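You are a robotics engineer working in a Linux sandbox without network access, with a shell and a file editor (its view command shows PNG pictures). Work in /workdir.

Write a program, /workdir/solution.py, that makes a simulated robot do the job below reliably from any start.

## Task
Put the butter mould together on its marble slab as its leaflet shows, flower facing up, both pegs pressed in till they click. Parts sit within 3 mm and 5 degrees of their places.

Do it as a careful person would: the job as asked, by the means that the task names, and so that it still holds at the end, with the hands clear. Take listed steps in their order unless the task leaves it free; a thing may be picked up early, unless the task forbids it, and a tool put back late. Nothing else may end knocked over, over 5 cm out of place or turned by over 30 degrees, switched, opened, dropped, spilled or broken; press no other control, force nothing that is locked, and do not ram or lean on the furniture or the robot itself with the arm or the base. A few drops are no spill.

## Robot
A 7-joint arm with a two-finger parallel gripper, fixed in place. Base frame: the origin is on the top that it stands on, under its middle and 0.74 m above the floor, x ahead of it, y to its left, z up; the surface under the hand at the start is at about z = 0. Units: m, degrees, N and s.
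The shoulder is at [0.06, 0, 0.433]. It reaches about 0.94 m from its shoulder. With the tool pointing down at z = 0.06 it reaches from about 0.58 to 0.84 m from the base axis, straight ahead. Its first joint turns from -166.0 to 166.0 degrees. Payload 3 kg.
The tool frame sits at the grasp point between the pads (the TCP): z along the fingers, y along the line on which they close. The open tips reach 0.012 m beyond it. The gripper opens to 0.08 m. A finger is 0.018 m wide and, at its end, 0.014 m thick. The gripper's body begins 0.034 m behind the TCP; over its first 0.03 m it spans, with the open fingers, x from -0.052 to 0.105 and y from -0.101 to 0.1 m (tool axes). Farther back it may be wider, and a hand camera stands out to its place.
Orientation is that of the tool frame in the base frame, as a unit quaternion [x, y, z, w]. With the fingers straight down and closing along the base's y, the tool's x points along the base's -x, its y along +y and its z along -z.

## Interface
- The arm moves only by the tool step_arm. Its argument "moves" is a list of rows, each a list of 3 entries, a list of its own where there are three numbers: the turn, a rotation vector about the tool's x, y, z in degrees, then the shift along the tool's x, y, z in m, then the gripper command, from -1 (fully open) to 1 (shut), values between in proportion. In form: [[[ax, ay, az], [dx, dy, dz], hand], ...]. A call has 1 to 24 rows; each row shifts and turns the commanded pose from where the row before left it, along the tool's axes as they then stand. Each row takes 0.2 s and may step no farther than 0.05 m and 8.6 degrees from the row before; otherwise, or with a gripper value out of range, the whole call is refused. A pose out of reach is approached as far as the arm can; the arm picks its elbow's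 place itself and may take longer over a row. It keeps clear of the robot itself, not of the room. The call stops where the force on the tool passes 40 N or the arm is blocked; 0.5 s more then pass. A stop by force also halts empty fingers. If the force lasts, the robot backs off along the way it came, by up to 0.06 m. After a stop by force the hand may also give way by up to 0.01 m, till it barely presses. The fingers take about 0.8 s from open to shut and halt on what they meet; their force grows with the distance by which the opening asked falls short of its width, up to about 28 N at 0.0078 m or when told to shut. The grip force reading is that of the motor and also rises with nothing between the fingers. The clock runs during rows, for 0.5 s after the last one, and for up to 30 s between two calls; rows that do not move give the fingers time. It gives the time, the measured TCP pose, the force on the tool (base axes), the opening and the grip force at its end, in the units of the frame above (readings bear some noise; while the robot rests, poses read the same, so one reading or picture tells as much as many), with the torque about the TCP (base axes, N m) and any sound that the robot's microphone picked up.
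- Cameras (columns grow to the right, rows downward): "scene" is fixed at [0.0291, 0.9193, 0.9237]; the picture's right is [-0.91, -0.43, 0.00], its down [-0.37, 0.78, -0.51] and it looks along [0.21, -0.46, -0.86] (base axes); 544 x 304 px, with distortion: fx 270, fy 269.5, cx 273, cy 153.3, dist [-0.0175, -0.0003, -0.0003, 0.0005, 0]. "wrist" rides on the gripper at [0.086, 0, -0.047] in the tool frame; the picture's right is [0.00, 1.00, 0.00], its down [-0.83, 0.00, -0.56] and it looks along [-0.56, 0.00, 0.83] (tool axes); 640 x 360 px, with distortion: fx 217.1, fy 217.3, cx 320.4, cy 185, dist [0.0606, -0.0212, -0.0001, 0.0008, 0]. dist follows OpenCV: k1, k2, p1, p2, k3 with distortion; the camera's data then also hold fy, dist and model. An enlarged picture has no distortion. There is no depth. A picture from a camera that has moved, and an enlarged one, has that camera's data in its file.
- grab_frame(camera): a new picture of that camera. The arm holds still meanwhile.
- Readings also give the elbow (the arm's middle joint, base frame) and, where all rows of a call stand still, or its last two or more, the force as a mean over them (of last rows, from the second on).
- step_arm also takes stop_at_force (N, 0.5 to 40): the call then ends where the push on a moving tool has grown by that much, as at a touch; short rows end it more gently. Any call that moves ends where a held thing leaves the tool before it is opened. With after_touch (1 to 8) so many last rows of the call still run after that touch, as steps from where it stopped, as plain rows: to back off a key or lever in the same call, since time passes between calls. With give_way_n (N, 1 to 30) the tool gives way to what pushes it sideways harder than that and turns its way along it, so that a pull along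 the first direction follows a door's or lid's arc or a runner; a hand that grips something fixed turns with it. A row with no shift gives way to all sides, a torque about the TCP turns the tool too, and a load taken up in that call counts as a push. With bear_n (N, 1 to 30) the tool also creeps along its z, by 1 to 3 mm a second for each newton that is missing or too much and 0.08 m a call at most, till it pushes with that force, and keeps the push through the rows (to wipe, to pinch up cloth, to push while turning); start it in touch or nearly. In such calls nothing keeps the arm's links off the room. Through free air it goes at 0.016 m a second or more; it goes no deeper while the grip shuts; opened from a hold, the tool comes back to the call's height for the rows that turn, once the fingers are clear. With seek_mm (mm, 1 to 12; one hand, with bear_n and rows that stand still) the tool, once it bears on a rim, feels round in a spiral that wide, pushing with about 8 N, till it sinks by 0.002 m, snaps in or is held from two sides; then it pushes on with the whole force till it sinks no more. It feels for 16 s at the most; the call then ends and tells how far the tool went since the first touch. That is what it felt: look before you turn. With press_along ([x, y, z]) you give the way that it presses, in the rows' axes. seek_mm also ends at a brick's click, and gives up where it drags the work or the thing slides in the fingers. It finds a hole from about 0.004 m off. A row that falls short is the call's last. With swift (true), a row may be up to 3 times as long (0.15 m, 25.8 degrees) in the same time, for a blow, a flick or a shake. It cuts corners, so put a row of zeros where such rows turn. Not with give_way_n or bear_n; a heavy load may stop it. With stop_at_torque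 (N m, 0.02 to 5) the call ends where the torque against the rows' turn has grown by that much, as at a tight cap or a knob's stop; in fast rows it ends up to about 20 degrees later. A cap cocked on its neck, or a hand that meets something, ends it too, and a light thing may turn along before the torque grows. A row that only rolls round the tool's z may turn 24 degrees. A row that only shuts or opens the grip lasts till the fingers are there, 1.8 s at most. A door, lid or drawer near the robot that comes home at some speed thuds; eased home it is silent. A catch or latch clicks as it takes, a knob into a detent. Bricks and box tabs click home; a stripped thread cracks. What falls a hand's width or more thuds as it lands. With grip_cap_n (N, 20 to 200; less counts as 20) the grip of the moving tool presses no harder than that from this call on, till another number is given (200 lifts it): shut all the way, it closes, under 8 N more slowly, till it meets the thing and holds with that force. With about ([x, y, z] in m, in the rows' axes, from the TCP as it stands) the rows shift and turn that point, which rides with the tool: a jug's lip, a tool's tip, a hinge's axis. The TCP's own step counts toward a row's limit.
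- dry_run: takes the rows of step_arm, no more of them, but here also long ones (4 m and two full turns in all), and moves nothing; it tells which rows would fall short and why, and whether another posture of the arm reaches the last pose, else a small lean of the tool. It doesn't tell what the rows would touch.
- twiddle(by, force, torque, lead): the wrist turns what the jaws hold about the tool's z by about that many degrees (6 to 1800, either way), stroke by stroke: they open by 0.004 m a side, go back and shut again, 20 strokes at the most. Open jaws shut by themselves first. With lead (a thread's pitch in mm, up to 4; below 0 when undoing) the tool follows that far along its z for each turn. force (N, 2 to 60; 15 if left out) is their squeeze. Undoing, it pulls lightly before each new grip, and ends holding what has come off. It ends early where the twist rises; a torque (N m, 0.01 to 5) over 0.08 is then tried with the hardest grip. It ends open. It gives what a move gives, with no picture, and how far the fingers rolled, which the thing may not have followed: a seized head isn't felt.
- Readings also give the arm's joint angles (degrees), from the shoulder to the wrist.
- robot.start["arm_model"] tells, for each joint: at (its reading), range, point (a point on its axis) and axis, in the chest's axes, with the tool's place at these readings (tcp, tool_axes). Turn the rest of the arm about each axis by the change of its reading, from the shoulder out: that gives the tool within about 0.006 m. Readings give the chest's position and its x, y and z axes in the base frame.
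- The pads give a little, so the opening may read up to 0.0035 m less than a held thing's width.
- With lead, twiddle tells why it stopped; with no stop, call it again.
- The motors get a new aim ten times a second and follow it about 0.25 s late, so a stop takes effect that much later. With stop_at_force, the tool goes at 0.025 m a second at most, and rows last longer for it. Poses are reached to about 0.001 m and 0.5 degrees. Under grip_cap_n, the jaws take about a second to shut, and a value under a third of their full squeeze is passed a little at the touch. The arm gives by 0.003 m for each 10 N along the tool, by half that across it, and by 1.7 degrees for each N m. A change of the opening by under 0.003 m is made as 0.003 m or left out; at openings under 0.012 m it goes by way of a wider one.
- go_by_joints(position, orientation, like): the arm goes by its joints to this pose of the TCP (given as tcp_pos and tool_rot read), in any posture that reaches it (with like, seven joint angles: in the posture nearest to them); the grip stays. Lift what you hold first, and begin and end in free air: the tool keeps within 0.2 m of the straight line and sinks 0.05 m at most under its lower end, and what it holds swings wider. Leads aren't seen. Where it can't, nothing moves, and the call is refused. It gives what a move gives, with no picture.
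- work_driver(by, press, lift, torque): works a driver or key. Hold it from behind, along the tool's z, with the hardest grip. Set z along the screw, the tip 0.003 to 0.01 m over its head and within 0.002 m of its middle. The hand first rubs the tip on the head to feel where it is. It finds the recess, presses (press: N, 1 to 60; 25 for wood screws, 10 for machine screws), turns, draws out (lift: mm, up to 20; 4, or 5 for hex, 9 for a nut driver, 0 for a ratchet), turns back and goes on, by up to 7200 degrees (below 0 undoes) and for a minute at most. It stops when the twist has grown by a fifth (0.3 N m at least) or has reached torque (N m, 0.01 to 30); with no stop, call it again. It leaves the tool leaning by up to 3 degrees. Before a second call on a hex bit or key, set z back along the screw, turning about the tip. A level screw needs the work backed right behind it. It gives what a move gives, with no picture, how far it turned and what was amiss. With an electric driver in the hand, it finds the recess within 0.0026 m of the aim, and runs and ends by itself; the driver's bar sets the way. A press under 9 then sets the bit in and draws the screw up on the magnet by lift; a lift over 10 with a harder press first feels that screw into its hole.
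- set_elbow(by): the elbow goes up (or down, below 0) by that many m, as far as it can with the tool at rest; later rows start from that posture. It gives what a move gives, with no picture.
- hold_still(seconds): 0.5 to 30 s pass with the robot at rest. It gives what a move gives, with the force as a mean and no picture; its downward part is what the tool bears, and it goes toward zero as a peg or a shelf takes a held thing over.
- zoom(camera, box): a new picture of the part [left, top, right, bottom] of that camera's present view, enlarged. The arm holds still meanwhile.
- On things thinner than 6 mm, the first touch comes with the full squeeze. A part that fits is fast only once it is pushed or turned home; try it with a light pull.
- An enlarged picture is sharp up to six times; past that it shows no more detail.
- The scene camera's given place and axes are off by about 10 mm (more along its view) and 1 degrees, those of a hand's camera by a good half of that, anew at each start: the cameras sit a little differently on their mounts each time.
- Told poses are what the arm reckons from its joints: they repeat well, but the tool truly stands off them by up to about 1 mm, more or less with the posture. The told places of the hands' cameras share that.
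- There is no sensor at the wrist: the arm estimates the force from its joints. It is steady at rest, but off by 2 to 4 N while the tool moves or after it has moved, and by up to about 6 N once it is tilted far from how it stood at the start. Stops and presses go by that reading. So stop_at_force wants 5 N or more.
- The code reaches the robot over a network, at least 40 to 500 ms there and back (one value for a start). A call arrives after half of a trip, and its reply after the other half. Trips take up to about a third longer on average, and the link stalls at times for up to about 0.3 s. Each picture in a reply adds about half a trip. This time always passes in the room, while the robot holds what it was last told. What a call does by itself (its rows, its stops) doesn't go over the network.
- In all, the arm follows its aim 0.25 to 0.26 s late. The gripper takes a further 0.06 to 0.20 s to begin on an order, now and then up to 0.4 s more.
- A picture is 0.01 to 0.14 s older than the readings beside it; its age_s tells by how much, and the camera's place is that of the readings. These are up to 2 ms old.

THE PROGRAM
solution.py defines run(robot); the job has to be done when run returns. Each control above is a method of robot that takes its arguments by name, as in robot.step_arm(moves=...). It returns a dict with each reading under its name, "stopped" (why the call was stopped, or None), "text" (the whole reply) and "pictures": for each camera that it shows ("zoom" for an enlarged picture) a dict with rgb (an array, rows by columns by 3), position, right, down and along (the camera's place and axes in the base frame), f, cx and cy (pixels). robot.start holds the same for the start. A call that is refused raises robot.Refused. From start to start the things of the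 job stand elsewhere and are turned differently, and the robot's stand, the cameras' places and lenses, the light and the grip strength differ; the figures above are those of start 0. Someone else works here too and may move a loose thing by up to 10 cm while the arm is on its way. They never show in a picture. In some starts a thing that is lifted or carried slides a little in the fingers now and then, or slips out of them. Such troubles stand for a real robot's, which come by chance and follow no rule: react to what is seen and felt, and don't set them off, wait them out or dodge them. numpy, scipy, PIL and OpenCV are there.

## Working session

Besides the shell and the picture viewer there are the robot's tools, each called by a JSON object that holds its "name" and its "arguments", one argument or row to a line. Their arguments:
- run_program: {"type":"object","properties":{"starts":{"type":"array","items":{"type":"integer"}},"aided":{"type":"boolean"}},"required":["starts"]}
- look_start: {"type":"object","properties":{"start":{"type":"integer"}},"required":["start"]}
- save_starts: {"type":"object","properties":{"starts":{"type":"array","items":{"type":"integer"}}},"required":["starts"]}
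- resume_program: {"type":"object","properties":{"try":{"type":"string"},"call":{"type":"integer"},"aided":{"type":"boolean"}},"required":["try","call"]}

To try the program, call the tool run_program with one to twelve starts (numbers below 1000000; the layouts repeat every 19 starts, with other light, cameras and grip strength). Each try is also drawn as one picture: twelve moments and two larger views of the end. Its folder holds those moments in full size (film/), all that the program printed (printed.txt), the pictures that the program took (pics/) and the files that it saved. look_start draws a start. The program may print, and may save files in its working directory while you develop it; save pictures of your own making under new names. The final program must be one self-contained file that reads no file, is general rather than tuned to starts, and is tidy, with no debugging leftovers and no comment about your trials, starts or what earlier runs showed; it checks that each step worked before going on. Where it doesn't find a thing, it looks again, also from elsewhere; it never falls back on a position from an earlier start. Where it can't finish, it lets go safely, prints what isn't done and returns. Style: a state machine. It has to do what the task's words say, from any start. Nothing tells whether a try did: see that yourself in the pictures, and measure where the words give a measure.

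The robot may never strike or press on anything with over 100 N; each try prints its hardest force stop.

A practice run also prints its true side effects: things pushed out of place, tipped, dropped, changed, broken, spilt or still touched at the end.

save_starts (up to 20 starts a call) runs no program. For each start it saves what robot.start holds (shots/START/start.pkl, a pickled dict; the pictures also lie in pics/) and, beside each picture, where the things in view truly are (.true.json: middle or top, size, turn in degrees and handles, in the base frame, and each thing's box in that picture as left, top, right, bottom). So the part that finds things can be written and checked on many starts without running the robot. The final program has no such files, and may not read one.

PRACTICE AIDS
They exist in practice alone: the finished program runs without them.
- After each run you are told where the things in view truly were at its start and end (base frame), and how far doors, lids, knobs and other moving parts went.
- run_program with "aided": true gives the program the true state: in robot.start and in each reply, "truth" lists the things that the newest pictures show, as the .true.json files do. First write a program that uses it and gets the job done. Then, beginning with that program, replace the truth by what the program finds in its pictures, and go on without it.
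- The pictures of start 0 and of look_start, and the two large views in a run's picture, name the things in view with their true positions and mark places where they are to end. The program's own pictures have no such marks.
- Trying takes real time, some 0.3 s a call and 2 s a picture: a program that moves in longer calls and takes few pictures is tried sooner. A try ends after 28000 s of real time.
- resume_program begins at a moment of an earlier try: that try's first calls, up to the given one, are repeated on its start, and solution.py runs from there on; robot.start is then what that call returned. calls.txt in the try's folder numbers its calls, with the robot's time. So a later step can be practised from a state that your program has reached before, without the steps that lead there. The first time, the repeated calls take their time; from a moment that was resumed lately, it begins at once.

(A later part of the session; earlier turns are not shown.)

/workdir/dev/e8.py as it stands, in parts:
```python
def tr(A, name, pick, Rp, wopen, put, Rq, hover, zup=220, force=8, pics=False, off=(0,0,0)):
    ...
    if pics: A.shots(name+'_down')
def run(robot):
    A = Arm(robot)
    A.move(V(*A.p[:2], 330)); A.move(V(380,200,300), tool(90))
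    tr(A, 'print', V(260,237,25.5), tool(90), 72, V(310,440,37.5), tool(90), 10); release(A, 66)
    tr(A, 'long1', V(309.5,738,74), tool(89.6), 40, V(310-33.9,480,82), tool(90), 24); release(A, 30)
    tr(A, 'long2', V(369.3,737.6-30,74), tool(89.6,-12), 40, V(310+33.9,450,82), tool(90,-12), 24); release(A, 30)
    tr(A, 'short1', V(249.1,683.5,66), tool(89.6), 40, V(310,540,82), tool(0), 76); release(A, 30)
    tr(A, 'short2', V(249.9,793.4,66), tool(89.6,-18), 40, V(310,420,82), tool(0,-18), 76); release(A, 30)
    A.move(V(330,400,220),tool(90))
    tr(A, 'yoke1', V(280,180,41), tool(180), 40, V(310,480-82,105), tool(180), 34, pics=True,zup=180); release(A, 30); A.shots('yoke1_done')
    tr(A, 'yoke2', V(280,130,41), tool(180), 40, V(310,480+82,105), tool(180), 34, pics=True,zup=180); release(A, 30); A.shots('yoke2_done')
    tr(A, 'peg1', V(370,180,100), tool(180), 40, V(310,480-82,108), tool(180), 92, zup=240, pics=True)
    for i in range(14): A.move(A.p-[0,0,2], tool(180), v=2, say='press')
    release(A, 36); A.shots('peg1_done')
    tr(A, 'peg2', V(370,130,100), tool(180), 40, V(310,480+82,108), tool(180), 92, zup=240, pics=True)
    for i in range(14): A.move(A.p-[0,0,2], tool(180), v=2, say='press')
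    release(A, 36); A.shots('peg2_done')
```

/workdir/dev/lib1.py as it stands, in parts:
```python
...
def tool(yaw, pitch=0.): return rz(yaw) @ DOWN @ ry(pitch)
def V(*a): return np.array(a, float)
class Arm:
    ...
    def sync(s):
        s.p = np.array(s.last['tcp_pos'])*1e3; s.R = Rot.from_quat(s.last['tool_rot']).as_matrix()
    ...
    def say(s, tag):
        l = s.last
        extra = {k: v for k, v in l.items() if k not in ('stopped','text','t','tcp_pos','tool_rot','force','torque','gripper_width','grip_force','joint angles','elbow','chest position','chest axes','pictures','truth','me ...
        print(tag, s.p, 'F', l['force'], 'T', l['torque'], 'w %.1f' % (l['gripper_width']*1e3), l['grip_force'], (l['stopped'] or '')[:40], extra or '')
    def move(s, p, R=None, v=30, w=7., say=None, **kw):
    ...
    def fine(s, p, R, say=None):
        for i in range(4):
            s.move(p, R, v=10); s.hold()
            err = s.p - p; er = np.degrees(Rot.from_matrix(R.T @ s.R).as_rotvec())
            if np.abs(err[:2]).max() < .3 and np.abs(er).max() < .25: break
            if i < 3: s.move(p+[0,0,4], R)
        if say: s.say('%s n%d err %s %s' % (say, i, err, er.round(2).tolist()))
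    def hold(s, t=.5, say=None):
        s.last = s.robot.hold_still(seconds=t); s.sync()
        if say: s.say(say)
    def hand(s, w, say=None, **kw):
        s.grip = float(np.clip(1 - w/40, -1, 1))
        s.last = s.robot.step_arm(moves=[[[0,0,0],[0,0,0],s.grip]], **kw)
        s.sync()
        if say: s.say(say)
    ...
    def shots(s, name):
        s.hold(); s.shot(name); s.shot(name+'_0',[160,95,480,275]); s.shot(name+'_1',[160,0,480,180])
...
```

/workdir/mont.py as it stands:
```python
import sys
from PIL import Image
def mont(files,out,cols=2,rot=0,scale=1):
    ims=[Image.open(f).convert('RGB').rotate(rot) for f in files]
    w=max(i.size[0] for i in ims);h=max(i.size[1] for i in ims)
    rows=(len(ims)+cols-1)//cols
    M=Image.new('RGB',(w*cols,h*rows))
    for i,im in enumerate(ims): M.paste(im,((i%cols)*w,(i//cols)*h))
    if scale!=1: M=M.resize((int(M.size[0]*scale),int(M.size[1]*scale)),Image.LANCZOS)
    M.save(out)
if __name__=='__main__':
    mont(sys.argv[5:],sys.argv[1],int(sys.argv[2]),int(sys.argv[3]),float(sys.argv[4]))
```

{"name": "run_program", "arguments": {
  "starts": [6],
  "aided": true
}}

```text
start 6: the program crashed; ended at 167 s after 126 calls; force stops 0; side effects: none; picture: runs/012_start6/film.png
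truly, at the start (base frame, m): grooved marble slab middle [0.31, 0.48, 0.012], turned -90.0 degrees; long mould board middle [0.31, 0.738, 0.047], turned -90.0 degrees; short mould board middle [0.25, 0.793, 0.043], turned -90.0 degrees; walnut yoke middle [0.28, 0.18, 0.022], turned -90.0 degrees; long mould board middle [0.37, 0.737, 0.047], turned 90.0 degrees; short mould board middle [0.249, 0.683, 0.043], turned -90.0 degrees; walnut yoke middle [0.28, 0.13, 0.022], turned -90.0 degrees; carved flower print middle [0.26, 0.277, 0.015], turned -90.0 degrees; butter plunger middle [0.355, 0.277, 0.054], turned -90.0 degrees; boxwood peg middle [0.37, 0.18, 0.06], turned 180.0 degrees; boxwood peg middle [0.37, 0.13, 0.06], turned 180.0 degrees; teal swim shorts middle [0.545, 0.029, 0.031], its own corners (two of the hem, then the upper outer ends) [[0.502, 0.061, 0.001], [0.532, -0.051, 0.001], [0.578, -0.013, 0.004], [0.599, 0.022, 0.001]], the middle of its top edge [0.655, 0.006, 0.02], 24% lying open; mould parts board middle [0.31, 0.225, 0.017], turned -90.0 degrees; butter mould leaflet middle [0.538, 0.496, 0.133], turned -85.0 degrees
truly, at the end (base frame, m): grooved marble slab middle [0.31, 0.48, 0.012], turned -90.0 degrees; long mould board middle [0.276, 0.48, 0.055], turned -90.0 degrees; short mould board middle [0.31, 0.421, 0.059], turned 180.0 degrees; walnut yoke middle [0.28, 0.18, 0.022], turned -90.0 degrees; long mould board middle [0.344, 0.48, 0.055], turned 90.0 degrees; short mould board middle [0.31, 0.54, 0.059], turned 180.0 degrees; walnut yoke middle [0.28, 0.13, 0.022], turned -90.0 degrees; carved flower print middle [0.31, 0.48, 0.027], turned -90.0 degrees; butter plunger middle [0.355, 0.277, 0.054], turned -90.0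 degrees; boxwood peg middle [0.37, 0.18, 0.06], turned -179.0 degrees; boxwood peg middle [0.37, 0.13, 0.06], turned 180.0 degrees; mould parts board middle [0.31, 0.225, 0.017], turned -90.0 degrees; teal swim shorts middle [0.545, 0.029, 0.031], its own corners (two of the hem, then the upper outer ends) [[0.502, 0.061, 0.001], [0.532, -0.051, 0.001], [0.578, -0.013, 0.004], [0.599, 0.022, 0.001]], the middle of its top edge [0.655, 0.006, 0.02], 24% lying open; butter mould leaflet middle [0.538, 0.496, 0.133], turned -85.0 degrees
 [-0.2, 0.2, -0.2] T [-0.11, 0.0, -0.05] w 66.2 0.0  
long1 [62.5, 59.9, 15.6, 57.6, -15.1, 64.4, -12.5] [62.5, 59.9, 15.6, 57.6, -15.1, 64.4, -12.5] [310.6 739.1 219.9]
grip [309.3 737.7  74.1] F [-0.6, 0.0, -1.2] T [0.01, -0.08, -0.15] w 11.8 34.1  
down err [ 0.3 -0.3  3. ] [-0.2  0.  -0.2] [276.4 479.7  82. ] F [-0.6, 1.6, -1.9] T [-0.11, -0.06, -0.02] w 11.8 34.3 stopped in row 6: the force on the tool  
open [275.6 480.2  81.8] F [-0.7, 0.8, -0.2] T [-0.26, -0.08, -0.03] w 30.0 0.1  
long2 [52.1, 50.9, 18.0, 78.5, -12.9, 42.0, -18.1] [52.0, 50.9, 18.0, 78.5, -12.9, 42.0, -18.1] [370.1 706.8 220.1]
grip [369.  707.   73.7] F [-0.1, 1.0, -1.2] T [0.07, -0.07, -0.01] w 11.8 33.7  
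down err [-0.4 -0.4  2.8] [ 0.2 -0.1 -0.1] [343.5 449.6  81.8] F [0.1, 1.9, -2.0] T [-0.14, 0.06, -0.14] w 11.8 33.7 stopped in row 6: the force on the tool  
open [343.6 449.7  81.8] F [-0.5, 2.1, -1.6] T [-0.14, 0.04, -0.1] w 30.0 0.1  
short1 [58.9, 44.1, 19.3, 87.4, -17.0, 51.2, -5.8] [70.8, 42.3, 4.5, 87.8, -3.8, 49.8, -13.1] [249.7 683.4 221.3]
grip [249.4 683.5  65.9] F [-0.1, 0.2, -1.3] T [-0.19, 0.04, 0.01] w 10.0 33.8  
down err [ 0.2 -0.2  2.9] [0.2 0.  0.3] [310.2 539.8  81.9] F [0.6, 0.2, 0.5] T [-0.14, 0.09, -0.15] w 10.0 34.5 stopped in row 16: the force on the tool 
open [310.2 539.8  81.8] F [0.8, 0.4, 0.2] T [-0.14, 0.1, -0.14] w 30.0 0.0  
short2 [69.6, 56.1, 9.4, 69.2, -4.5, 37.5, -12.9] [69.6, 56.1, 9.4, 69.2, -4.5, 37.5, -12.9] [249.4 794.1 220.8]
grip [250.  793.2  66.2] F [-0.3, 1.0, 0.2] T [-0.13, -0.01, 0.06] w 10.0 33.6  
down err [0.  0.9 3.1] [-0.   0.2 -0.1] [310.  420.9  82.1] F [0.3, -0.6, -0.4] T [-0.11, -0.06, -0.05] w 10.0 33.6 stopped in row 16: the force on the tool 
open [310.2 420.7  82. ] F [0.3, 0.7, -1.0] T [-0.15, -0.07, -0.08] w 30.0 0.1  
yoke1 [-18.0, -8.7, 70.4, 173.5, 40.9, 12.5, -168.2] [-18.0, -8.7, 70.4, 173.5, 40.9, 12.5, -168.2] [280.2 180.2 181. ]
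None err [ 4.7 -1.7 13.1] [-0.1  5.3  0.6] [284.7 178.3  54.1] F [0.3, 1.9, 30.3] T [-0.32, -2.76, 0.0] w 40.0 0.0  
grip [284.7 178.8  54.1] F [0.8, 0.3, 29.4] T [-0.18, -2.63, -0.03] w 0.0 26.7  
None err [ -1.6   1.1 -10.5] [-0.1 -4.2 -0.5] [278.4 181.1  70.5] F [-0.6, -1.0, 3.0] T [-0.06, -0.57, -0.22] w 0.0 26.8  
None err [  0.1   0.4 -28.6] [ 0.2 -2.2 -0.2] [280.1 180.4 151.4] F [-1.5, 0.1, -1.8] T [-0.06, -0.19, -0.07] w 0.0 26.7  {'out of reach, approached as far as the arm can': "row 4 (row 4: the arm would meet the robot's body; short by 0.027 m and 1.0 degrees)"}
lost
```

```bash
cd /workdir; tail -16 runs/012_start6/calls.txt; cd dev; python3 - <<'E'
s=open('e8.py').read()
a=s.index('def run'); b=s.index("    tr(A, 'yoke1'")
s=s[:a]+"def run(robot):\n    A = Arm(robot)\n"+s[b:]
s=s.replace("V(280,180,41), tool(180)","V(280,180,41), tool(0,25)").replace("V(280,130,41), tool(180)","V(280,130,41), tool(0,25)").replace("105), tool(180)","105), tool(0,25)").replace("tool(180)","tool(0)")
open('e9.py','w').write(s)
E
cat lib1.py e9.py > ../solution.py
```

```text
111 145.9 s step_arm
112 146.9 s step_arm
113 150.3 s step_arm
114 151.4 s step_arm
115 155.4 s step_arm
116 156.4 s step_arm
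117 157.3 s set_elbow
118 159.6 s step_arm
119 160.4 s step_arm
120 161.6 s step_arm
121 162.7 s hold_still
122 162.8 s grab_frame
123 163.1 s zoom
124 163.4 s zoom
125 164.8 s step_arm
126 166.5 s step_arm
```

{"name": "resume_program", "arguments": {
  "try": "runs/012_start6",
  "call": 112,
  "aided": true
}}

```text
start 6: the program ran to its end; ended at 317 s after 186 calls; force stops 1, the hardest at 40 N; side effects: none; picture: runs/013_start6/film.png
truly, at the start (base frame, m): grooved marble slab middle [0.31, 0.48, 0.012], turned -90.0 degrees; long mould board middle [0.31, 0.738, 0.047], turned -90.0 degrees; short mould board middle [0.25, 0.793, 0.043], turned -90.0 degrees; walnut yoke middle [0.28, 0.18, 0.022], turned -90.0 degrees; long mould board middle [0.37, 0.737, 0.047], turned 90.0 degrees; short mould board middle [0.249, 0.683, 0.043], turned -90.0 degrees; walnut yoke middle [0.28, 0.13, 0.022], turned -90.0 degrees; carved flower print middle [0.26, 0.277, 0.015], turned -90.0 degrees; butter plunger middle [0.355, 0.277, 0.054], turned -90.0 degrees; boxwood peg middle [0.37, 0.18, 0.06], turned 180.0 degrees; boxwood peg middle [0.37, 0.13, 0.06], turned 180.0 degrees; teal swim shorts middle [0.545, 0.029, 0.031], its own corners (two of the hem, then the upper outer ends) [[0.502, 0.061, 0.001], [0.532, -0.051, 0.001], [0.578, -0.013, 0.004], [0.599, 0.022, 0.001]], the middle of its top edge [0.655, 0.006, 0.02], 24% lying open; mould parts board middle [0.31, 0.225, 0.017], turned -90.0 degrees; butter mould leaflet middle [0.538, 0.496, 0.133], turned -85.0 degrees
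truly, at the end (base frame, m): grooved marble slab middle [0.31, 0.48, 0.012], turned -90.0 degrees; long mould board middle [0.276, 0.48, 0.055], turned -90.0 degrees; short mould board middle [0.31, 0.42, 0.059], turned 180.0 degrees; walnut yoke middle [0.31, 0.398, 0.086], turned -90.0 degrees; long mould board middle [0.344, 0.48, 0.055], turned 90.0 degrees; short mould board middle [0.31, 0.54, 0.059], turned 180.0 degrees; walnut yoke middle [0.309, 0.562, 0.086], turned -90.0 degrees; carved flower print middle [0.31, 0.48, 0.027], turned -90.0 degrees; butter plunger middle [0.356, 0.277, 0.054], turned -90.0 degrees; boxwood peg middle [0.31, 0.398, 0.085], turned 171.0 degrees; boxwood peg middle [0.308, 0.563, 0.076], turned -170.0 degrees; butter mould leaflet middle [0.538, 0.496, 0.133], turned -85.0 degrees; mould board rack middle [0.309, 0.738, 0.009], turned -90.0 degrees; mould parts board middle [0.311, 0.225, 0.017], turned -90.0 degrees
 398.1 122.3] F [-0.2, 1.4, 1.3] T [-0.18, -0.05, -0.13] w 35.9 0.1  
None err [ 0.1 -0.9 -3.6] [ 0.5  0.2 -0. ] [310.1 397.2 178.7] F [-0.4, 1.4, 0.0] T [-0.07, 0.02, -0.11] w 35.9 0.1  
peg2 [62.8, -16.6, -47.0, 166.6, -26.0, 27.3, 40.2] [50.1, -14.0, -31.9, 167.2, -16.1, 25.8, 33.3] [370.6 130.5 238.5]
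grip [370.  129.8 100. ] F [0.5, 0.7, 0.2] T [-0.22, 0.05, 0.02] w 18.1 34.0  
down err [ 0.1  0.9 84. ] [ 0.3  0.1 -0.1] [310.1 562.9 189. ] F [0.7, 0.0, 0.7] T [-0.18, 0.01, -0.06] w 18.1 34.3 stopped in row 5: the force on the tool  
press err [ 0.3 -0.3  2. ] [-0.2  0.3 -0.1] [310.4 562.6 189. ] F [-0.3, -1.2, 4.5] T [-0.31, -0.07, -0.07] w 18.1 33.8  
press err [-0.2  0.7  1.9] [0.1 0.  0.5] [310.2 563.3 188.9] F [-2.2, -1.4, 7.1] T [-0.28, -0.09, -0.07] w 18.1 33.8  
press err [0.  0.1 2. ] [0.1 0.  0. ] [310.2 563.4 188.9] F [-1.4, -1.6, 11.1] T [-0.31, -0.06, -0.05] w 18.1 34.1  
press err [0.4 0.1 1.9] [-0.3 -0.2  0. ] [310.6 563.5 188.8] F [-1.6, -2.2, 15.9] T [-0.47, 0.06, -0.09] w 18.1 34.1  
press err [0.2 1.2 2.1] [ 0.1 -0.1  0.1] [310.8 564.7 188.9] F [-1.9, -2.0, 18.3] T [-0.42, 0.0, -0.09] w 18.1 33.9  
press err [-0.2  0.7  2.1] [-0.1 -0.2 -0.3] [310.6 565.4 189. ] F [-2.3, -1.7, 21.1] T [-0.37, 0.02, -0.09] w 18.1 34.4  
press err [1.3 0.7 1.8] [-0.3  0.3  0.1] [311.9 566.1 188.8] F [-1.0, -2.5, 24.2] T [-0.25, 0.0, -0.18] w 18.1 34.5  
press err [-0.3  0.4  2. ] [-0.2 -0.1  0.1] [311.6 566.5 188.8] F [-2.3, -1.4, 27.4] T [-0.3, 0.06, -0.22] w 18.1 33.9  
press err [0.7 0.8 1.9] [ 0.   0.2 -0.3] [312.3 567.3 188.7] F [-2.8, 0.0, 30.5] T [-0.34, 0.0, -0.16] w 18.1 33.8  
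press err [-0.5  0.4  1.7] [-0.1 -0.3  0.2] [311.8 567.7 188.4] F [-3.5, 0.1, 32.9] T [-0.4, -0.14, -0.15] w 18.1 33.7  
press err [0.3 0.1 2. ] [-0.3 -0.3  0.2] [312.1 567.8 188.4] F [-3.7, 0.1, 36.6] T [-0.32, -0.11, -0.18] w 18.1 33.9  
press err [ 0.2 -0.5  0.4] [ 0.3  0.  -0.2] [312.3 567.3 186.8] F [-0.6, 0.1, -0.4] T [-0.12, -0.01, -0.08] w 18.1 34.0 stopped in row 1: the force on the tool  {'stops so far': '1, the hardest at 40 N'}
press err [0.2 0.6 2.9] [-0.1 -0.2  0.5] [312.5 567.9 187.7] F [-0.9, -0.5, 3.2] T [-0.22, 0.02, 0.0] w 18.1 33.6  {'stops so far': '1, the hardest at 40 N'}
press err [0.8 0.4 1.5] [ 0.1  0.3 -0.1] [313.3 568.3 187.2] F [-1.4, -2.2, 5.6] T [-0.37, 0.01, 0.03] w 18.1 34.3  {'stops so far': '1, the hardest at 40 N'}
open [313.  568.1 187. ] F [-1.5, 0.4, -0.1] T [0.01, -0.04, 0.04] w 35.9 0.1  {'stops so far': '1, the hardest at 40 N'}
```

```bash
cd /workdir; cut -c1-200 runs/013_start6/printed.txt | head -36; cd runs/013_start6; python3 ../../mont.py /tmp/a.png 3 0 1 yoke1_{grip,hover,down,done}.png peg1_{grip,hover,down,done}.png peg2_{hover,hover_0,down,done}.png
```

```text
yoke1 [59.7, 1.4, -25.0, 162.0, 23.2, 39.9, 13.5] [59.7, 1.4, -25.0, 162.0, 23.2, 39.9, 13.5] [279.8 180.6 179.8]
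grip [280.5 180.5  42.1] F [-0.5, 2.1, 2.4] T [-0.22, 0.03, 0.04] w 17.0 34.2  
down err [0.5 0.2 6.6] [-0.  -0.   0.2] [310.5 398.2 108.6] F [-0.2, 1.1, 0.2] T [-0.06, 0.01, -0.02] w 17.0 33.9 stopped in row 8: the force on the tool  
open [310.3 398.3 108.7] F [-0.1, 1.8, -0.2] T [-0.11, 0.0, 0.04] w 30.0 0.1  
yoke2 [54.3, -1.9, -28.3, 166.1, 15.7, 39.5, 12.2] [54.3, -1.9, -28.3, 166.1, 15.7, 39.5, 12.2] [279.9 131.1 179.7]
grip [280.4 130.2  41.1] F [-0.4, 0.1, -0.7] T [-0.07, 0.1, 0.06] w 17.0 33.9  
down err [-0.1  0.3  6.7] [ 0.  -0.  -0.2] [309.9 562.3 108.7] F [1.1, 1.1, 0.3] T [-0.17, 0.12, 0.06] w 17.0 34.1 stopped in row 8: the force on the tool  
open [310.  562.3 108.8] F [1.1, 1.1, -0.2] T [-0.14, 0.14, 0.02] w 30.0 0.1  
peg1 [62.8, -11.4, -36.0, 163.4, -15.3, 26.9, 41.1] [62.8, -11.4, -36.0, 163.4, -15.3, 26.9, 41.1] [369.  180.1 241.3]
grip [369.2 180.1 100.6] F [-0.2, 0.9, -2.0] T [-0.22, 0.07, -0.09] w 18.1 34.0  
down err [ 0.3 -0.3 42.4] [0.1 0.2 0.3] [310.3 397.7 147.4] F [0.2, 0.6, 0.5] T [-0.15, 0.03, 0.06] w 17.8 34.0 stopped in row 13: the force on the tool 
press err [0.1 0.1 2. ] [ 0.1  0.2 -0.3] [310.3 397.8 147.4] F [-0.2, 0.3, 4.5] T [-0.28, 0.06, 0.02] w 17.8 34.2  
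press err [-0.4  0.3  1.2] [ 0.  -0.2  0.2] [309.9 398.1 146.6] F [-1.1, -1.0, 7.5] T [-0.27, 0.22, 0.03] w 17.8 33.5  
press err [0.2 0.  1.1] [ 0.1 -0.1  0.2] [310.1 398.1 145.7] F [-0.2, -0.5, 12.4] T [-0.31, 0.12, -0.01] w 17.8 34.2  
press err [0.2 0.1 1.5] [ 0.1  0.  -0.3] [310.3 398.2 145.2] F [0.4, -1.2, 14.9] T [-0.36, 0.19, -0.04] w 17.8 33.9  
press err [ 0.4 -0.7 -2.8] [-0.3  0.3  0.2] [310.7 397.5 140.4] F [0.3, -1.0, 8.8] T [-0.22, -0.01, -0.12] w 17.8 33.8  
press err [-0.6  0.4  0. ] [-0.1 -0.2  0. ] [310.1 397.9 138.4] F [-1.5, -0.4, 9.2] T [-0.14, 0.22, -0.07] w 17.8 33.1  
press err [-0.2  0.4  0.4] [-0.1 -0.3  0. ] [309.9 398.3 136.8] F [-0.9, 0.0, 9.7] T [-0.13, 0.09, -0.08] w 17.8 34.1  
press err [ 0.8 -0.1 -0.2] [0.  0.2 0. ] [310.7 398.2 134.6] F [-0.2, 0.6, 9.7] T [-0.12, 0.0, -0.13] w 17.8 34.0  
press err [0.3 0.  0. ] [0.  0.3 0. ] [311.  398.2 132.6] F [-0.6, 0.1, 8.7] T [-0.02, 0.08, -0.18] w 17.8 33.9  
press err [-0.8  0.   0.3] [ 0.  -0.1  0. ] [310.2 398.2 130.9] F [-0.6, 1.4, 8.8] T [-0.12, 0.15, -0.14] w 17.8 33.7  
press err [ 0.1 -0.1 -0.2] [ 0.  -0.2  0. ] [310.3 398.1 128.7] F [-1.1, 0.9, 9.0] T [-0.08, 0.04, -0.14] w 17.8 34.1  
press err [-0.2 -0.1  0.3] [ 0.  -0.2  0. ] [310.1 398.  127. ] F [-0.7, 0.6, 9.2] T [-0.05, 0.04, -0.16] w 17.8 33.9  
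press err [ 0.5  0.1 -0.8] [0.  0.2 0. ] [310.6 398.1 124.2] F [0.6, 0.4, 9.4] T [0.01, -0.05, -0.17] w 17.8 33.9  
press err [-0.6  0.2  0.6] [ 0.1 -0.3 -0.1] [310.  398.3 122.8] F [-1.1, 1.1, 9.8] T [-0.16, -0.06, -0.14] w 17.8 34.2  
open [310.  398.1 122.3] F [-0.2, 1.4, 1.3] T [-0.18, -0.05, -0.13] w 35.9 0.1  
None err [ 0.1 -0.9 -3.6] [ 0.5  0.2 -0. ] [310.1 397.2 178.7] F [-0.4, 1.4, 0.0] T [-0.07, 0.02, -0.11] w 35.9 0.1  
peg2 [62.8, -16.6, -47.0, 166.6, -26.0, 27.3, 40.2] [50.1, -14.0, -31.9, 167.2, -16.1, 25.8, 33.3] [370.6 130.5 238.5]
grip [370.  129.8 100. ] F [0.5, 0.7, 0.2] T [-0.22, 0.05, 0.02] w 18.1 34.0  
down err [ 0.1  0.9 84. ] [ 0.3  0.1 -0.1] [310.1 562.9 189. ] F [0.7, 0.0, 0.7] T [-0.18, 0.01, -0.06] w 18.1 34.3 stopped in row 5: the force on the tool  
press err [ 0.3 -0.3  2. ] [-0.2  0.3 -0.1] [310.4 562.6 189. ] F [-0.3, -1.2, 4.5] T [-0.31, -0.07, -0.07] w 18.1 33.8  
press err [-0.2  0.7  1.9] [0.1 0.  0.5] [310.2 563.3 188.9] F [-2.2, -1.4, 7.1] T [-0.28, -0.09, -0.07] w 18.1 33.8  
press err [0.  0.1 2. ] [0.1 0.  0. ] [310.2 563.4 188.9] F [-1.4, -1.6, 11.1] T [-0.31, -0.06, -0.05] w 18.1 34.1  
press err [0.4 0.1 1.9] [-0.3 -0.2  0. ] [310.6 563.5 188.8] F [-1.6, -2.2, 15.9] T [-0.47, 0.06, -0.09] w 18.1 34.1  
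press err [0.2 1.2 2.1] [ 0.1 -0.1  0.1] [310.8 564.7 188.9] F [-1.9, -2.0, 18.3] T [-0.42, 0.0, -0.09] w 18.1 33.9  
press err [-0.2  0.7  2.1] [-0.1 -0.2 -0.3] [310.6 565.4 189. ] F [-2.3, -1.7, 21.1] T [-0.37, 0.02, -0.09] w 18.1 34.4  
```

View /tmp/a.png

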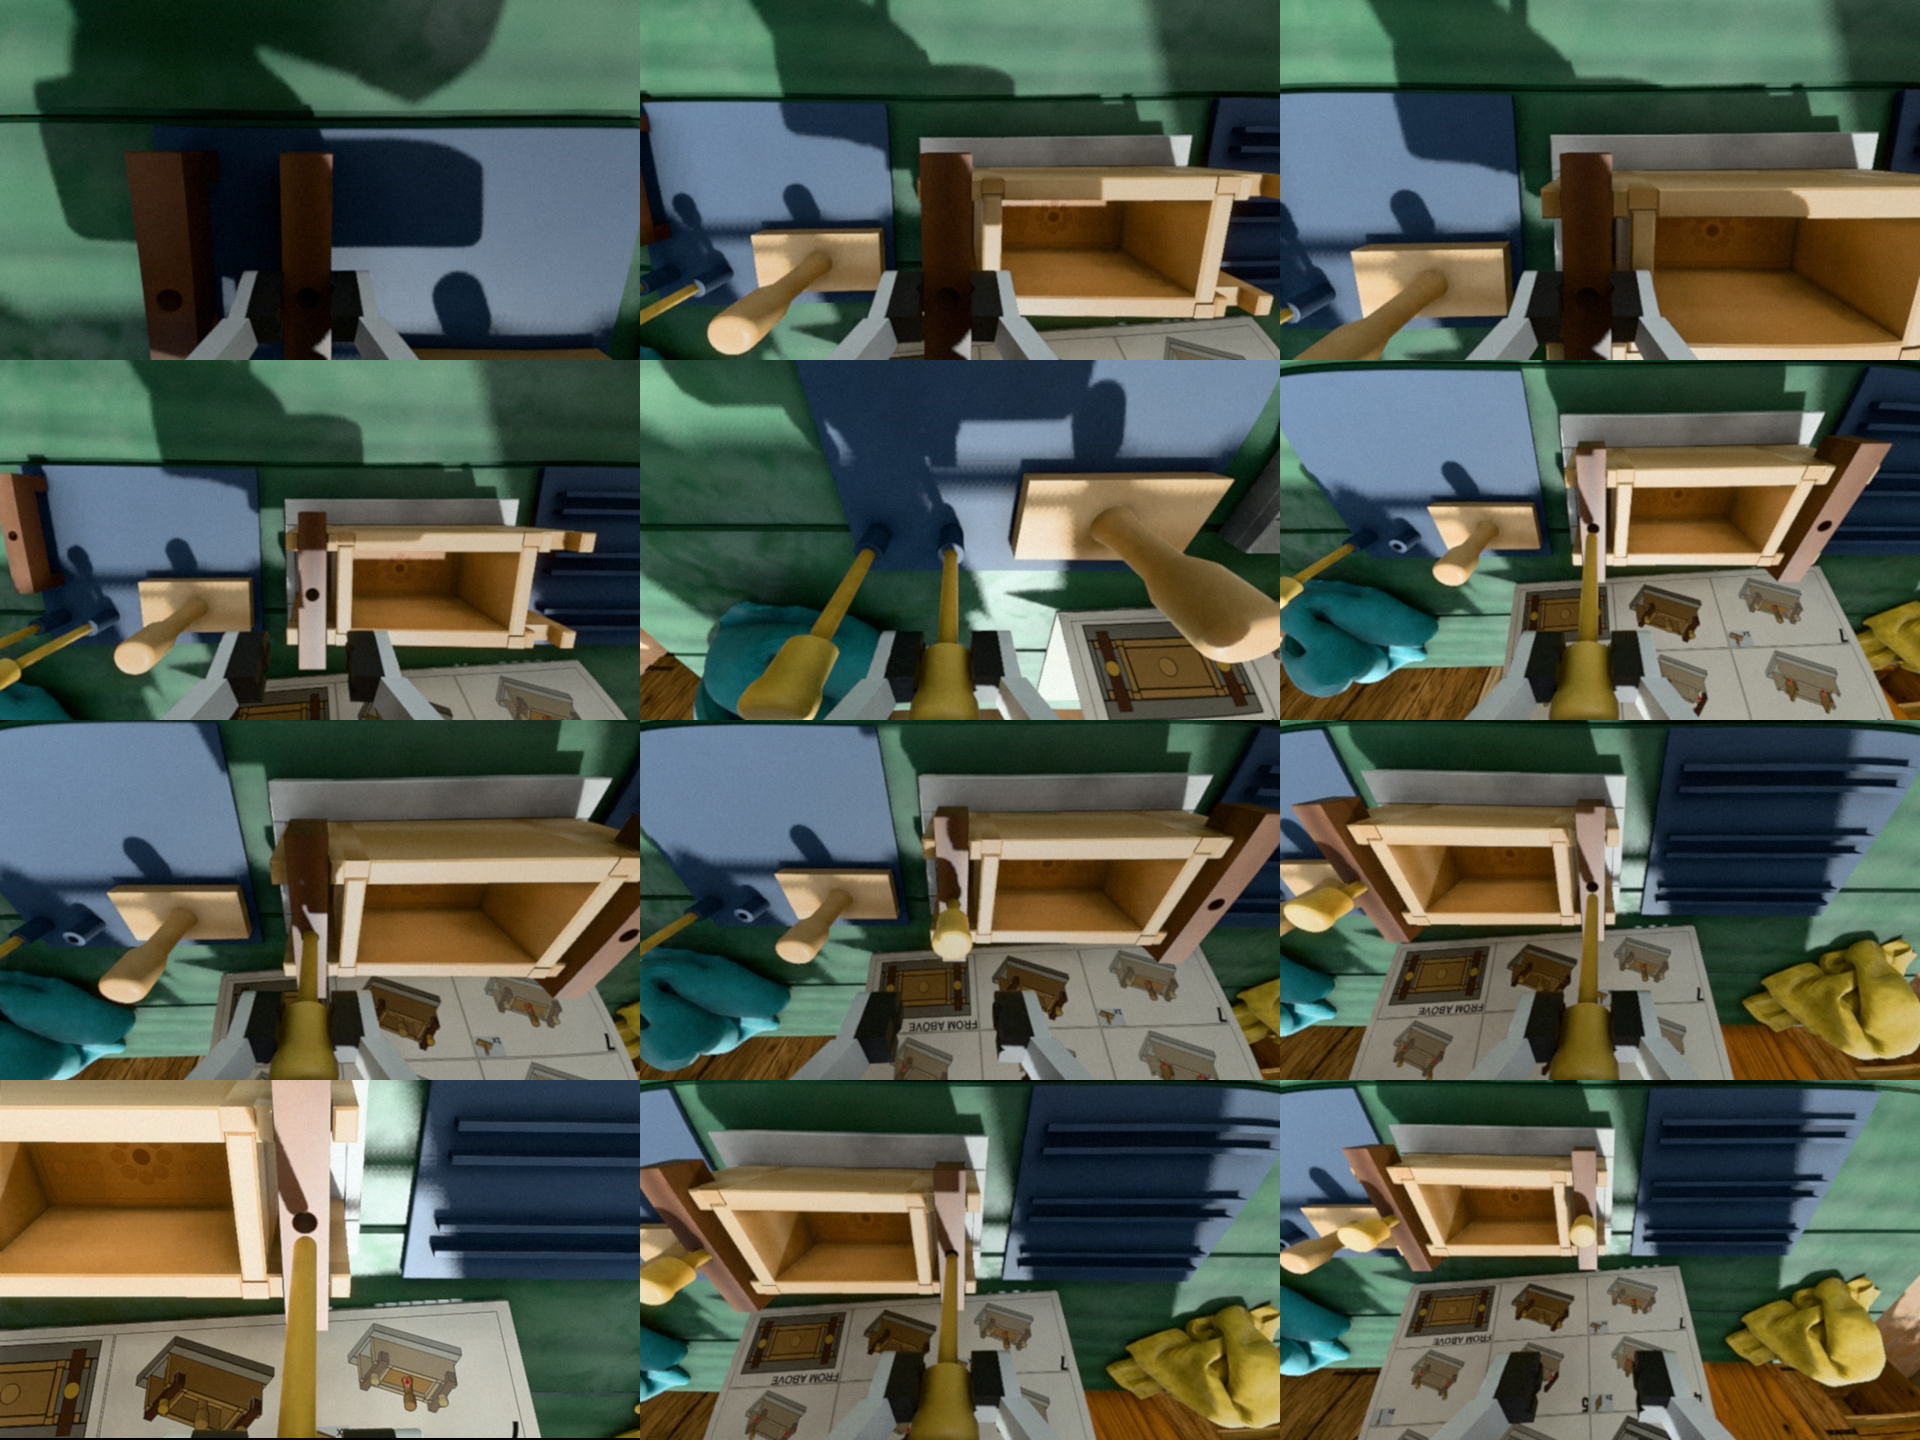

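```bash
cd /workdir; tail -3 runs/013_start6/calls.txt; cd dev; cat > e10.py <<'E'
def run(robot):
    A = Arm(robot)
    for y in (398, 562):
        A.move(V(310,y,200),tool(0)); A.hand(0); A.fine(V(310,y,165),tool(0))
        A.move(V(310,y,125), tool(0), v=5, stop_at_force=6, say='touch')
        for i in range(22):
            A.last=robot.step_arm(moves=[[[0,0,0],[0,0,.002],1]]); A.sync(); A.say('press')
            if A.last['force'][2]>32 or A.last['stopped']: break
        print(A.last['text'][-300:])
        A.move(V(310,y,200),tool(0)); A.shots('pressed%d'%y)
E
cat lib1.py e10.py > ../solution.py
```

```text
296 316.3 s grab_frame
297 316.6 s zoom
298 316.9 s zoom
```

{"name": "resume_program", "arguments": {
  "try": "runs/013_start6",
  "call": 295,
  "aided": true
}}

```text
start 6: the program ran to its end; ended at 378 s after 70 calls; force stops 0; side effects: none; picture: runs/014_start6/film.png
truly, at the start (base frame, m): grooved marble slab middle [0.31, 0.48, 0.012], turned -90.0 degrees; long mould board middle [0.31, 0.738, 0.047], turned -90.0 degrees; short mould board middle [0.25, 0.793, 0.043], turned -90.0 degrees; walnut yoke middle [0.28, 0.18, 0.022], turned -90.0 degrees; long mould board middle [0.37, 0.737, 0.047], turned 90.0 degrees; short mould board middle [0.249, 0.683, 0.043], turned -90.0 degrees; walnut yoke middle [0.28, 0.13, 0.022], turned -90.0 degrees; carved flower print middle [0.26, 0.277, 0.015], turned -90.0 degrees; butter plunger middle [0.355, 0.277, 0.054], turned -90.0 degrees; boxwood peg middle [0.37, 0.18, 0.06], turned 180.0 degrees; boxwood peg middle [0.37, 0.13, 0.06], turned 180.0 degrees; teal swim shorts middle [0.545, 0.029, 0.031], its own corners (two of the hem, then the upper outer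 ends) [[0.502, 0.061, 0.001], [0.532, -0.051, 0.001], [0.578, -0.013, 0.004], [0.599, 0.022, 0.001]], the middle of its top edge [0.655, 0.006, 0.02], 24% lying open; mould parts board middle [0.31, 0.225, 0.017], turned -90.0 degrees; butter mould leaflet middle [0.538, 0.496, 0.133], turned -85.0 degrees
truly, at the end (base frame, m): grooved marble slab middle [0.31, 0.48, 0.012], turned -90.0 degrees; long mould board middle [0.276, 0.481, 0.055], turned -90.0 degrees; short mould board middle [0.31, 0.42, 0.059], turned 180.0 degrees; walnut yoke middle [0.31, 0.399, 0.086], turned -90.0 degrees; long mould board middle [0.344, 0.481, 0.055], turned 90.0 degrees; short mould board middle [0.31, 0.54, 0.059], turned -180.0 degrees; walnut yoke middle [0.31, 0.563, 0.086], turned -90.0 degrees; carved flower print middle [0.31, 0.48, 0.027], turned -90.0 degrees; butter plunger middle [0.356, 0.277, 0.054], turned -90.0 degrees; boxwood peg middle [0.31, 0.398, 0.069], turned 178.0 degrees; boxwood peg middle [0.31, 0.562, 0.076], turned 180.0 degrees; butter mould leaflet middle [0.538, 0.496, 0.133], turned -85.0 degrees; mould board rack middle [0.309, 0.738, 0.009], turned -90.0 degrees; mould parts board middle [0.311, 0.225, 0.017], turned -90.0 degrees
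 -0.06] w 0.0 26.2  
press [311.1 399.7 133. ] F [-4.4, -5.4, 32.1] T [-0.31, 0.09, -0.06] w 0.0 26.9  
r_width: 0.0
grip_force: 26.9
joint angles: [74.1, 24.8, -12.9, 140.2, 20.2, 16.4, 42.6]
elbow: [0.1341, 0.1932, 0.6859]
joints allow a turn about the tool's z of: [110.0, -310.0]
chest position: [-0.0002, -0.0001, 0.4329]
chest axes: [[1.0, 0.0, 0.0004], [0.0, 1.0, 0.0005], [-0.0004, -0.0005, 1.0]]
None err [ -0.8  -1.6 -13. ] [ 0.2 -0.3  0.1] [309.2 396.4 187. ] F [0.5, -0.6, -0.7] T [0.01, -0.05, -0.11] w 0.0 26.4  
touch err [ 0.5  0.8 33.3] [ 0.1  0.1 -0.3] [310.5 562.8 158.3] F [-0.9, 0.4, -0.7] T [-0.07, -0.01, -0.07] w 0.0 26.4 stopped in row 4: the force on the tool  
press [310.  563.1 157.9] F [-0.2, -0.2, 1.4] T [-0.15, 0.03, -0.12] w 0.0 26.2  
press [310.2 563.5 157.9] F [-0.5, -0.5, 4.1] T [-0.1, 0.06, -0.08] w 0.0 26.9  
press [310.4 563.6 157.8] F [-0.7, -1.0, 7.9] T [-0.12, 0.07, -0.08] w 0.0 26.2  
press [310.6 563.9 156.6] F [-1.0, -1.1, 9.3] T [-0.12, 0.0, -0.11] w 0.0 26.8  
press [310.7 563.5 154.2] F [-0.2, -0.8, 9.5] T [-0.14, 0.07, -0.05] w 0.0 27.0  
press [310.2 563.1 151.9] F [0.3, -1.4, 8.4] T [-0.06, 0.12, -0.01] w 0.0 26.7  
press [310.4 563.1 149.4] F [-0.4, -0.9, 8.8] T [-0.12, 0.05, 0.07] w 0.0 26.4  
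press [310.1 563.  147.2] F [-1.3, -0.8, 9.1] T [-0.11, -0.05, 0.06] w 0.0 26.2  
press [310.  563.2 145.8] F [-1.1, -1.1, 9.3] T [-0.11, -0.05, 0.1] w 0.0 26.5  
press [310.1 563.4 144. ] F [-1.1, -1.2, 9.4] T [-0.16, -0.04, 0.09] w 0.0 26.6  
press [310.3 563.7 141.9] F [-1.4, -1.0, 10.0] T [-0.08, -0.12, 0.0] w 0.0 26.6  
press [310.4 563.8 141. ] F [-0.5, -1.3, 11.0] T [-0.11, 0.01, 0.04] w 0.0 25.9  
press [310.4 563.8 140.9] F [-0.4, -1.3, 15.2] T [-0.11, 0.02, 0.03] w 0.0 26.3  
press [310.4 563.9 140.9] F [-1.4, -3.3, 19.6] T [-0.17, 0.04, 0.04] w 0.0 26.8  
press [310.5 564.  140.9] F [-3.4, -4.0, 23.6] T [-0.19, 0.09, 0.04] w 0.0 26.4  
press [310.6 564.2 140.8] F [-3.0, -7.2, 28.1] T [-0.27, 0.05, 0.06] w 0.0 26.2  
press [310.7 564.3 140.8] F [-3.9, -9.8, 33.4] T [-0.36, 0.07, 0.05] w 0.0 26.7  
per_width: 0.0
grip_force: 26.7
joint angles: [79.4, 38.9, -13.2, 110.4, 15.7, 32.4, 55.2]
elbow: [0.126, 0.2531, 0.6291]
joints allow a turn about the tool's z of: [90.0, -310.0]
chest position: [-0.0002, -0.0001, 0.4329]
chest axes: [[1.0, 0.0, 0.0003], [0.0, 1.0, 0.0006], [-0.0003, -0.0006, 1.0]]
None err [ -1.7  -1.7 -16.5] [ 0.5 -0.2  0.5] [308.3 560.3 183.5] F [-0.5, 2.2, -1.2] T [-0.22, -0.03, 0.06] w 0.0 26.6
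```

```bash
cd /workdir; cut -c1-200 runs/014_start6/printed.txt | head -20; grep -n -i "click\|heard" runs/014_start6/printed.txt
```

```text
touch err [-0.4 -0.8 24.8] [ 0.1  0.3 -0.3] [309.6 397.2 149.8] F [0.1, 2.2, -1.2] T [-0.25, -0.11, -0.1] w 0.0 26.7 stopped in row 5: the force on the tool  
press [310.1 398.6 149.6] F [-0.7, 1.9, 1.8] T [-0.26, -0.12, -0.04] w 0.0 26.3  
press [310.  398.4 149.5] F [-0.9, 1.3, 6.5] T [-0.28, -0.1, -0.04] w 0.0 26.7  
press [310.3 399.7 148.3] F [-1.6, 1.0, 8.1] T [-0.32, -0.12, -0.05] w 0.0 26.6  
press [311.4 398.5 145.9] F [-2.1, 0.2, 7.8] T [-0.26, -0.05, -0.14] w 0.0 26.4  
press [311.4 398.8 143.8] F [-2.2, -0.4, 8.0] T [-0.18, -0.03, -0.21] w 0.0 27.2  
press [311.  398.4 142. ] F [-0.9, 0.6, 8.2] T [-0.23, 0.1, -0.16] w 0.0 26.3  
press [311.3 398.7 139.6] F [-1.2, 0.1, 8.0] T [-0.2, 0.0, -0.14] w 0.0 26.7  
press [311.3 398.9 139.3] F [-3.0, -1.5, 12.5] T [-0.19, 0.05, -0.14] w 0.0 26.6  
press [310.9 399.2 139. ] F [-3.9, -2.4, 17.0] T [-0.19, 0.11, -0.14] w 0.0 26.8  
press [310.9 398.5 134.3] F [0.4, 1.0, 7.6] T [-0.12, -0.03, -0.08] w 0.0 26.0  {'heard': 'snap'}
press [311.1 399.4 133.1] F [-1.4, -0.4, 11.2] T [-0.18, 0.03, -0.06] w 0.0 27.1  
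press [311.1 399.4 133.1] F [-1.5, -0.4, 15.6] T [-0.2, 0.04, -0.06] w 0.0 26.8  
press [311.1 399.5 133. ] F [-2.2, -1.7, 21.0] T [-0.24, 0.06, -0.05] w 0.0 26.7  
press [311.1 399.6 133. ] F [-3.3, -3.0, 26.5] T [-0.29, 0.07, -0.06] w 0.0 26.2  
press [311.1 399.7 133. ] F [-4.4, -5.4, 32.1] T [-0.31, 0.09, -0.06] w 0.0 26.9  
r_width: 0.0
grip_force: 26.9
joint angles: [74.1, 24.8, -12.9, 140.2, 20.2, 16.4, 42.6]
elbow: [0.1341, 0.1932, 0.6859]
11:press [310.9 398.5 134.3] F [0.4, 1.0, 7.6] T [-0.12, -0.03, -0.08] w 0.0 26.0  {'heard': 'snap'}
```

```bash
cd /workdir/dev; cat > e11.py <<'E'
def run(robot):
    A = Arm(robot)
    A.move(V(*A.p[:2], 330)); A.move(V(380,200,300), tool(90))
    for P,R in ((V(310,480,130),tool(90)),(V(300,180,130),tool(0,20))):
        A.move(P+[0,0,60],R); A.move(P,R)
        def err():
            A.hold(); return A.p-P, np.degrees(Rot.from_matrix(A.R@R.T).as_rotvec())
        def row(d,rv=(0,0,0)): return [(R.T@np.array(rv,float)).tolist(),(R.T@np.array(d)/1e3).tolist(),-1]
        def show(tag,e): print(tag,e[0],e[1].round(2).tolist())
        for name,rows in (('4/4',[row([0,0,4]),row([0,0,-4])]),('4/0/4',[row([0,0,4]),row([0,0,0]),row([0,0,-4])]),('10/5x2',[row([0,0,10]),row([0,0,0])]+[row([0,0,-2])]*5)):
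            for i in range(4):
                robot.step_arm(moves=rows); show(name,err())
        for i in range(8):
            e=err(); show('corr',e)
            robot.step_arm(moves=[row(np.array([0,0,4])-e[0],-e[1]),row([0,0,0]),row([0,0,-4])])
        show('end',err())
        for i in range(8):
            A.last=robot.step_arm(moves=[row([0,0,-2.5])]); A.sync(); e0=A.p-P; show('down %s'%e0,err())
        robot.step_arm(moves=[row([0,0,20])]); show('back',err())
        for i in range(8):
            A.last=robot.step_arm(moves=[row([0,0,-2.5])]*(i+1),stop_at_force=8); A.sync(); show('stopf %s'%(A.p-P),err())
            robot.step_arm(moves=[row([0,0,2.5])]*(i+1))
E
cat lib1.py e11.py > ../solution.py
```

```text
(no output)
```

{"name": "run_program", "arguments": {
  "starts": [6],
  "aided": true
}}

```text
start 6: the program ran to its end; ended at 209 s after 172 calls; force stops 0; side effects: none; picture: runs/015_start6/film.png
truly, at the start (base frame, m): grooved marble slab middle [0.31, 0.48, 0.012], turned -90.0 degrees; long mould board middle [0.31, 0.738, 0.047], turned -90.0 degrees; short mould board middle [0.25, 0.793, 0.043], turned -90.0 degrees; walnut yoke middle [0.28, 0.18, 0.022], turned -90.0 degrees; long mould board middle [0.37, 0.737, 0.047], turned 90.0 degrees; short mould board middle [0.249, 0.683, 0.043], turned -90.0 degrees; walnut yoke middle [0.28, 0.13, 0.022], turned -90.0 degrees; carved flower print middle [0.26, 0.277, 0.015], turned -90.0 degrees; butter plunger middle [0.355, 0.277, 0.054], turned -90.0 degrees; boxwood peg middle [0.37, 0.18, 0.06], turned 180.0 degrees; boxwood peg middle [0.37, 0.13, 0.06], turned 180.0 degrees; teal swim shorts middle [0.545, 0.029, 0.031], its own corners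 (two of the hem, then the upper outer ends) [[0.502, 0.061, 0.001], [0.532, -0.051, 0.001], [0.578, -0.013, 0.004], [0.599, 0.022, 0.001]], the middle of its top edge [0.655, 0.006, 0.02], 24% lying open; mould parts board middle [0.31, 0.225, 0.017], turned -90.0 degrees; butter mould leaflet middle [0.538, 0.496, 0.133], turned -85.0 degrees
truly, at the end (base frame, m): grooved marble slab middle [0.31, 0.48, 0.012], turned -90.0 degrees; long mould board middle [0.31, 0.738, 0.047], turned -90.0 degrees; short mould board middle [0.25, 0.793, 0.043], turned -90.0 degrees; walnut yoke middle [0.28, 0.18, 0.022], turned -90.0 degrees; long mould board middle [0.37, 0.737, 0.047], turned 90.0 degrees; short mould board middle [0.249, 0.683, 0.043], turned -90.0 degrees; walnut yoke middle [0.28, 0.13, 0.022], turned -90.0 degrees; carved flower print middle [0.26, 0.277, 0.015], turned -90.0 degrees; butter plunger middle [0.355, 0.277, 0.054], turned -90.0 degrees; boxwood peg middle [0.37, 0.18, 0.06], turned 180.0 degrees; boxwood peg middle [0.37, 0.13, 0.06], turned 180.0 degrees; mould parts board middle [0.31, 0.225, 0.017], turned -90.0 degrees; teal swim shorts middle [0.545, 0.029, 0.031], its own corners (two of the hem, then the upper outer ends) [[0.502, 0.061, 0.001], [0.532, -0.051, 0.001], [0.578, -0.013, 0.004], [0.599, 0.022, 0.001]], the middle of its top edge [0.655, 0.006, 0.02], 24% lying open; butter mould leaflet middle [0.538, 0.496, 0.133], turned -85.0 degrees
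[ 0.4 -0.3 -4.9] [ 0.3 -0.4 -4.7] [-0.08, -0.24, 0.0]
stopf [ 0.7  0.  -7.2] [ 0.6 -0.1 -7.2] [-0.08, -0.24, 0.0]
stopf [  0.8   0.2 -10.2] [  0.8   0.1 -10.1] [-0.08, -0.24, 0.0]
stopf [  0.9   0.4 -12.3] [  0.8   0.3 -12.3] [-0.08, -0.24, 0.0]
stopf [  0.9   0.3 -15.2] [  0.8   0.2 -15.2] [-0.08, -0.24, 0.0]
stopf [  0.3   0.2 -17.5] [  0.3   0.3 -17.4] [-0.08, -0.24, 0.0]
stopf [  0.6  -0.2 -20.2] [  0.6   0.  -19.9] [-0.08, -0.24, 0.0]
None err [ 0.7  0.  19.8] [-0.1  0.  -0.1] [300.7 180.  209.8] F [0.4, 1.5, -0.2] T [-0.28, 0.1, -0.22] w 79.9 0.1  
4/4 [-0.2 -0.1 -0.3] [0.04, 0.04, 0.23]
4/4 [-0.3 -0.1 -0.2] [0.04, 0.04, 0.23]
4/4 [-0.3  0.  -0.2] [0.04, 0.04, 0.23]
4/4 [-0.1  0.1 -0.3] [0.04, 0.04, 0.23]
4/0/4 [-0.3 -0.1 -0.1] [0.04, 0.04, 0.23]
4/0/4 [-0.2  0.   0. ] [0.04, 0.04, 0.23]
4/0/4 [-0.2  0.1 -0.1] [0.04, 0.04, 0.23]
4/0/4 [-0.3  0.  -0.4] [0.04, 0.04, 0.23]
10/5x2 [-0.5  0.  -0.4] [0.04, 0.04, 0.23]
10/5x2 [-0.3 -0.6 -0.2] [0.04, 0.04, 0.23]
10/5x2 [-0.1 -0.2 -0.5] [0.04, 0.04, 0.23]
10/5x2 [-0.5 -0.2 -0.7] [0.04, 0.04, 0.23]
corr [-0.6 -0.2 -0.8] [0.04, 0.04, 0.23]
corr [ 0.8  0.1 -0.2] [-0.04, 0.04, -0.23]
corr [-0.2  0.3  0.5] [-0.04, 0.04, -0.23]
corr [-0.1  0.5 -0.6] [-0.07, 0.04, 0.25]
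corr [ 0.3 -0.9  0.2] [-0.07, 0.04, 0.25]
corr [-0.1  0.6  0.4] [-0.04, 0.04, -0.23]
corr [-0.1 -0.2 -0.6] [-0.04, 0.04, -0.23]
corr [ 0.   0.  -0.1] [0.06, 0.04, 0.34]
end [-0.2  0.2  0.6] [-0.04, 0.04, -0.23]
down [ 0.  -0.1 -2.2] [-0.1 -0.1 -2.1] [-0.04, 0.04, -0.23]
down [-0.1  0.1 -4. ] [-0.2  0.1 -4. ] [-0.04, 0.04, -0.23]
down [ 0.5 -0.4 -7. ] [ 0.5 -0.3 -6.8] [-0.04, 0.04, -0.23]
down [ 0.6 -0.2 -9.6] [ 0.4 -0.3 -9.5] [-0.04, 0.04, -0.23]
down [  0.5  -0.2 -11.5] [  0.3  -0.3 -11.5] [-0.04, 0.04, -0.23]
down [  0.4  -0.1 -14.5] [  0.4   0.  -14.3] [-0.04, 0.04, -0.23]
down [  0.4  -0.2 -17. ] [  0.5  -0.3 -16.9] [-0.04, 0.04, -0.23]
down [  0.6  -0.1 -19.3] [  0.6  -0.1 -19.3] [-0.04, 0.04, -0.23]
back [ 0.3 -0.3  0. ] [-0.04, 0.04, -0.23]
stopf [ 0.3 -0.5 -2.2] [ 0.3 -0.5 -2.1] [-0.04, 0.04, -0.23]
stopf [ 0.6 -0.5 -4.1] [ 0.5 -0.5 -4.1] [-0.04, 0.04, -0.23]
stopf [ 0.6 -0.5 -7. ] [ 0.5 -0.4 -6.9] [-0.04, 0.04, -0.23]
stopf [ 0.8 -0.2 -9.5] [ 0.7 -0.2 -9.5] [-0.04, 0.04, -0.23]
stopf [  1.1  -0.1 -11.7] [  1.   -0.2 -11.7] [-0.04, 0.04, -0.23]
stopf [  1.1   0.2 -14. ] [  1.1   0.1 -13.8] [-0.04, 0.04, -0.23]
stopf [  1.2  -0.3 -16.3] [  1.1  -0.3 -16.3] [-0.04, 0.04, -0.23]
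stopf [  1.2   0.  -19. ] [  1.2   0.  -19. ] [-0.04, 0.04, -0.23]
```

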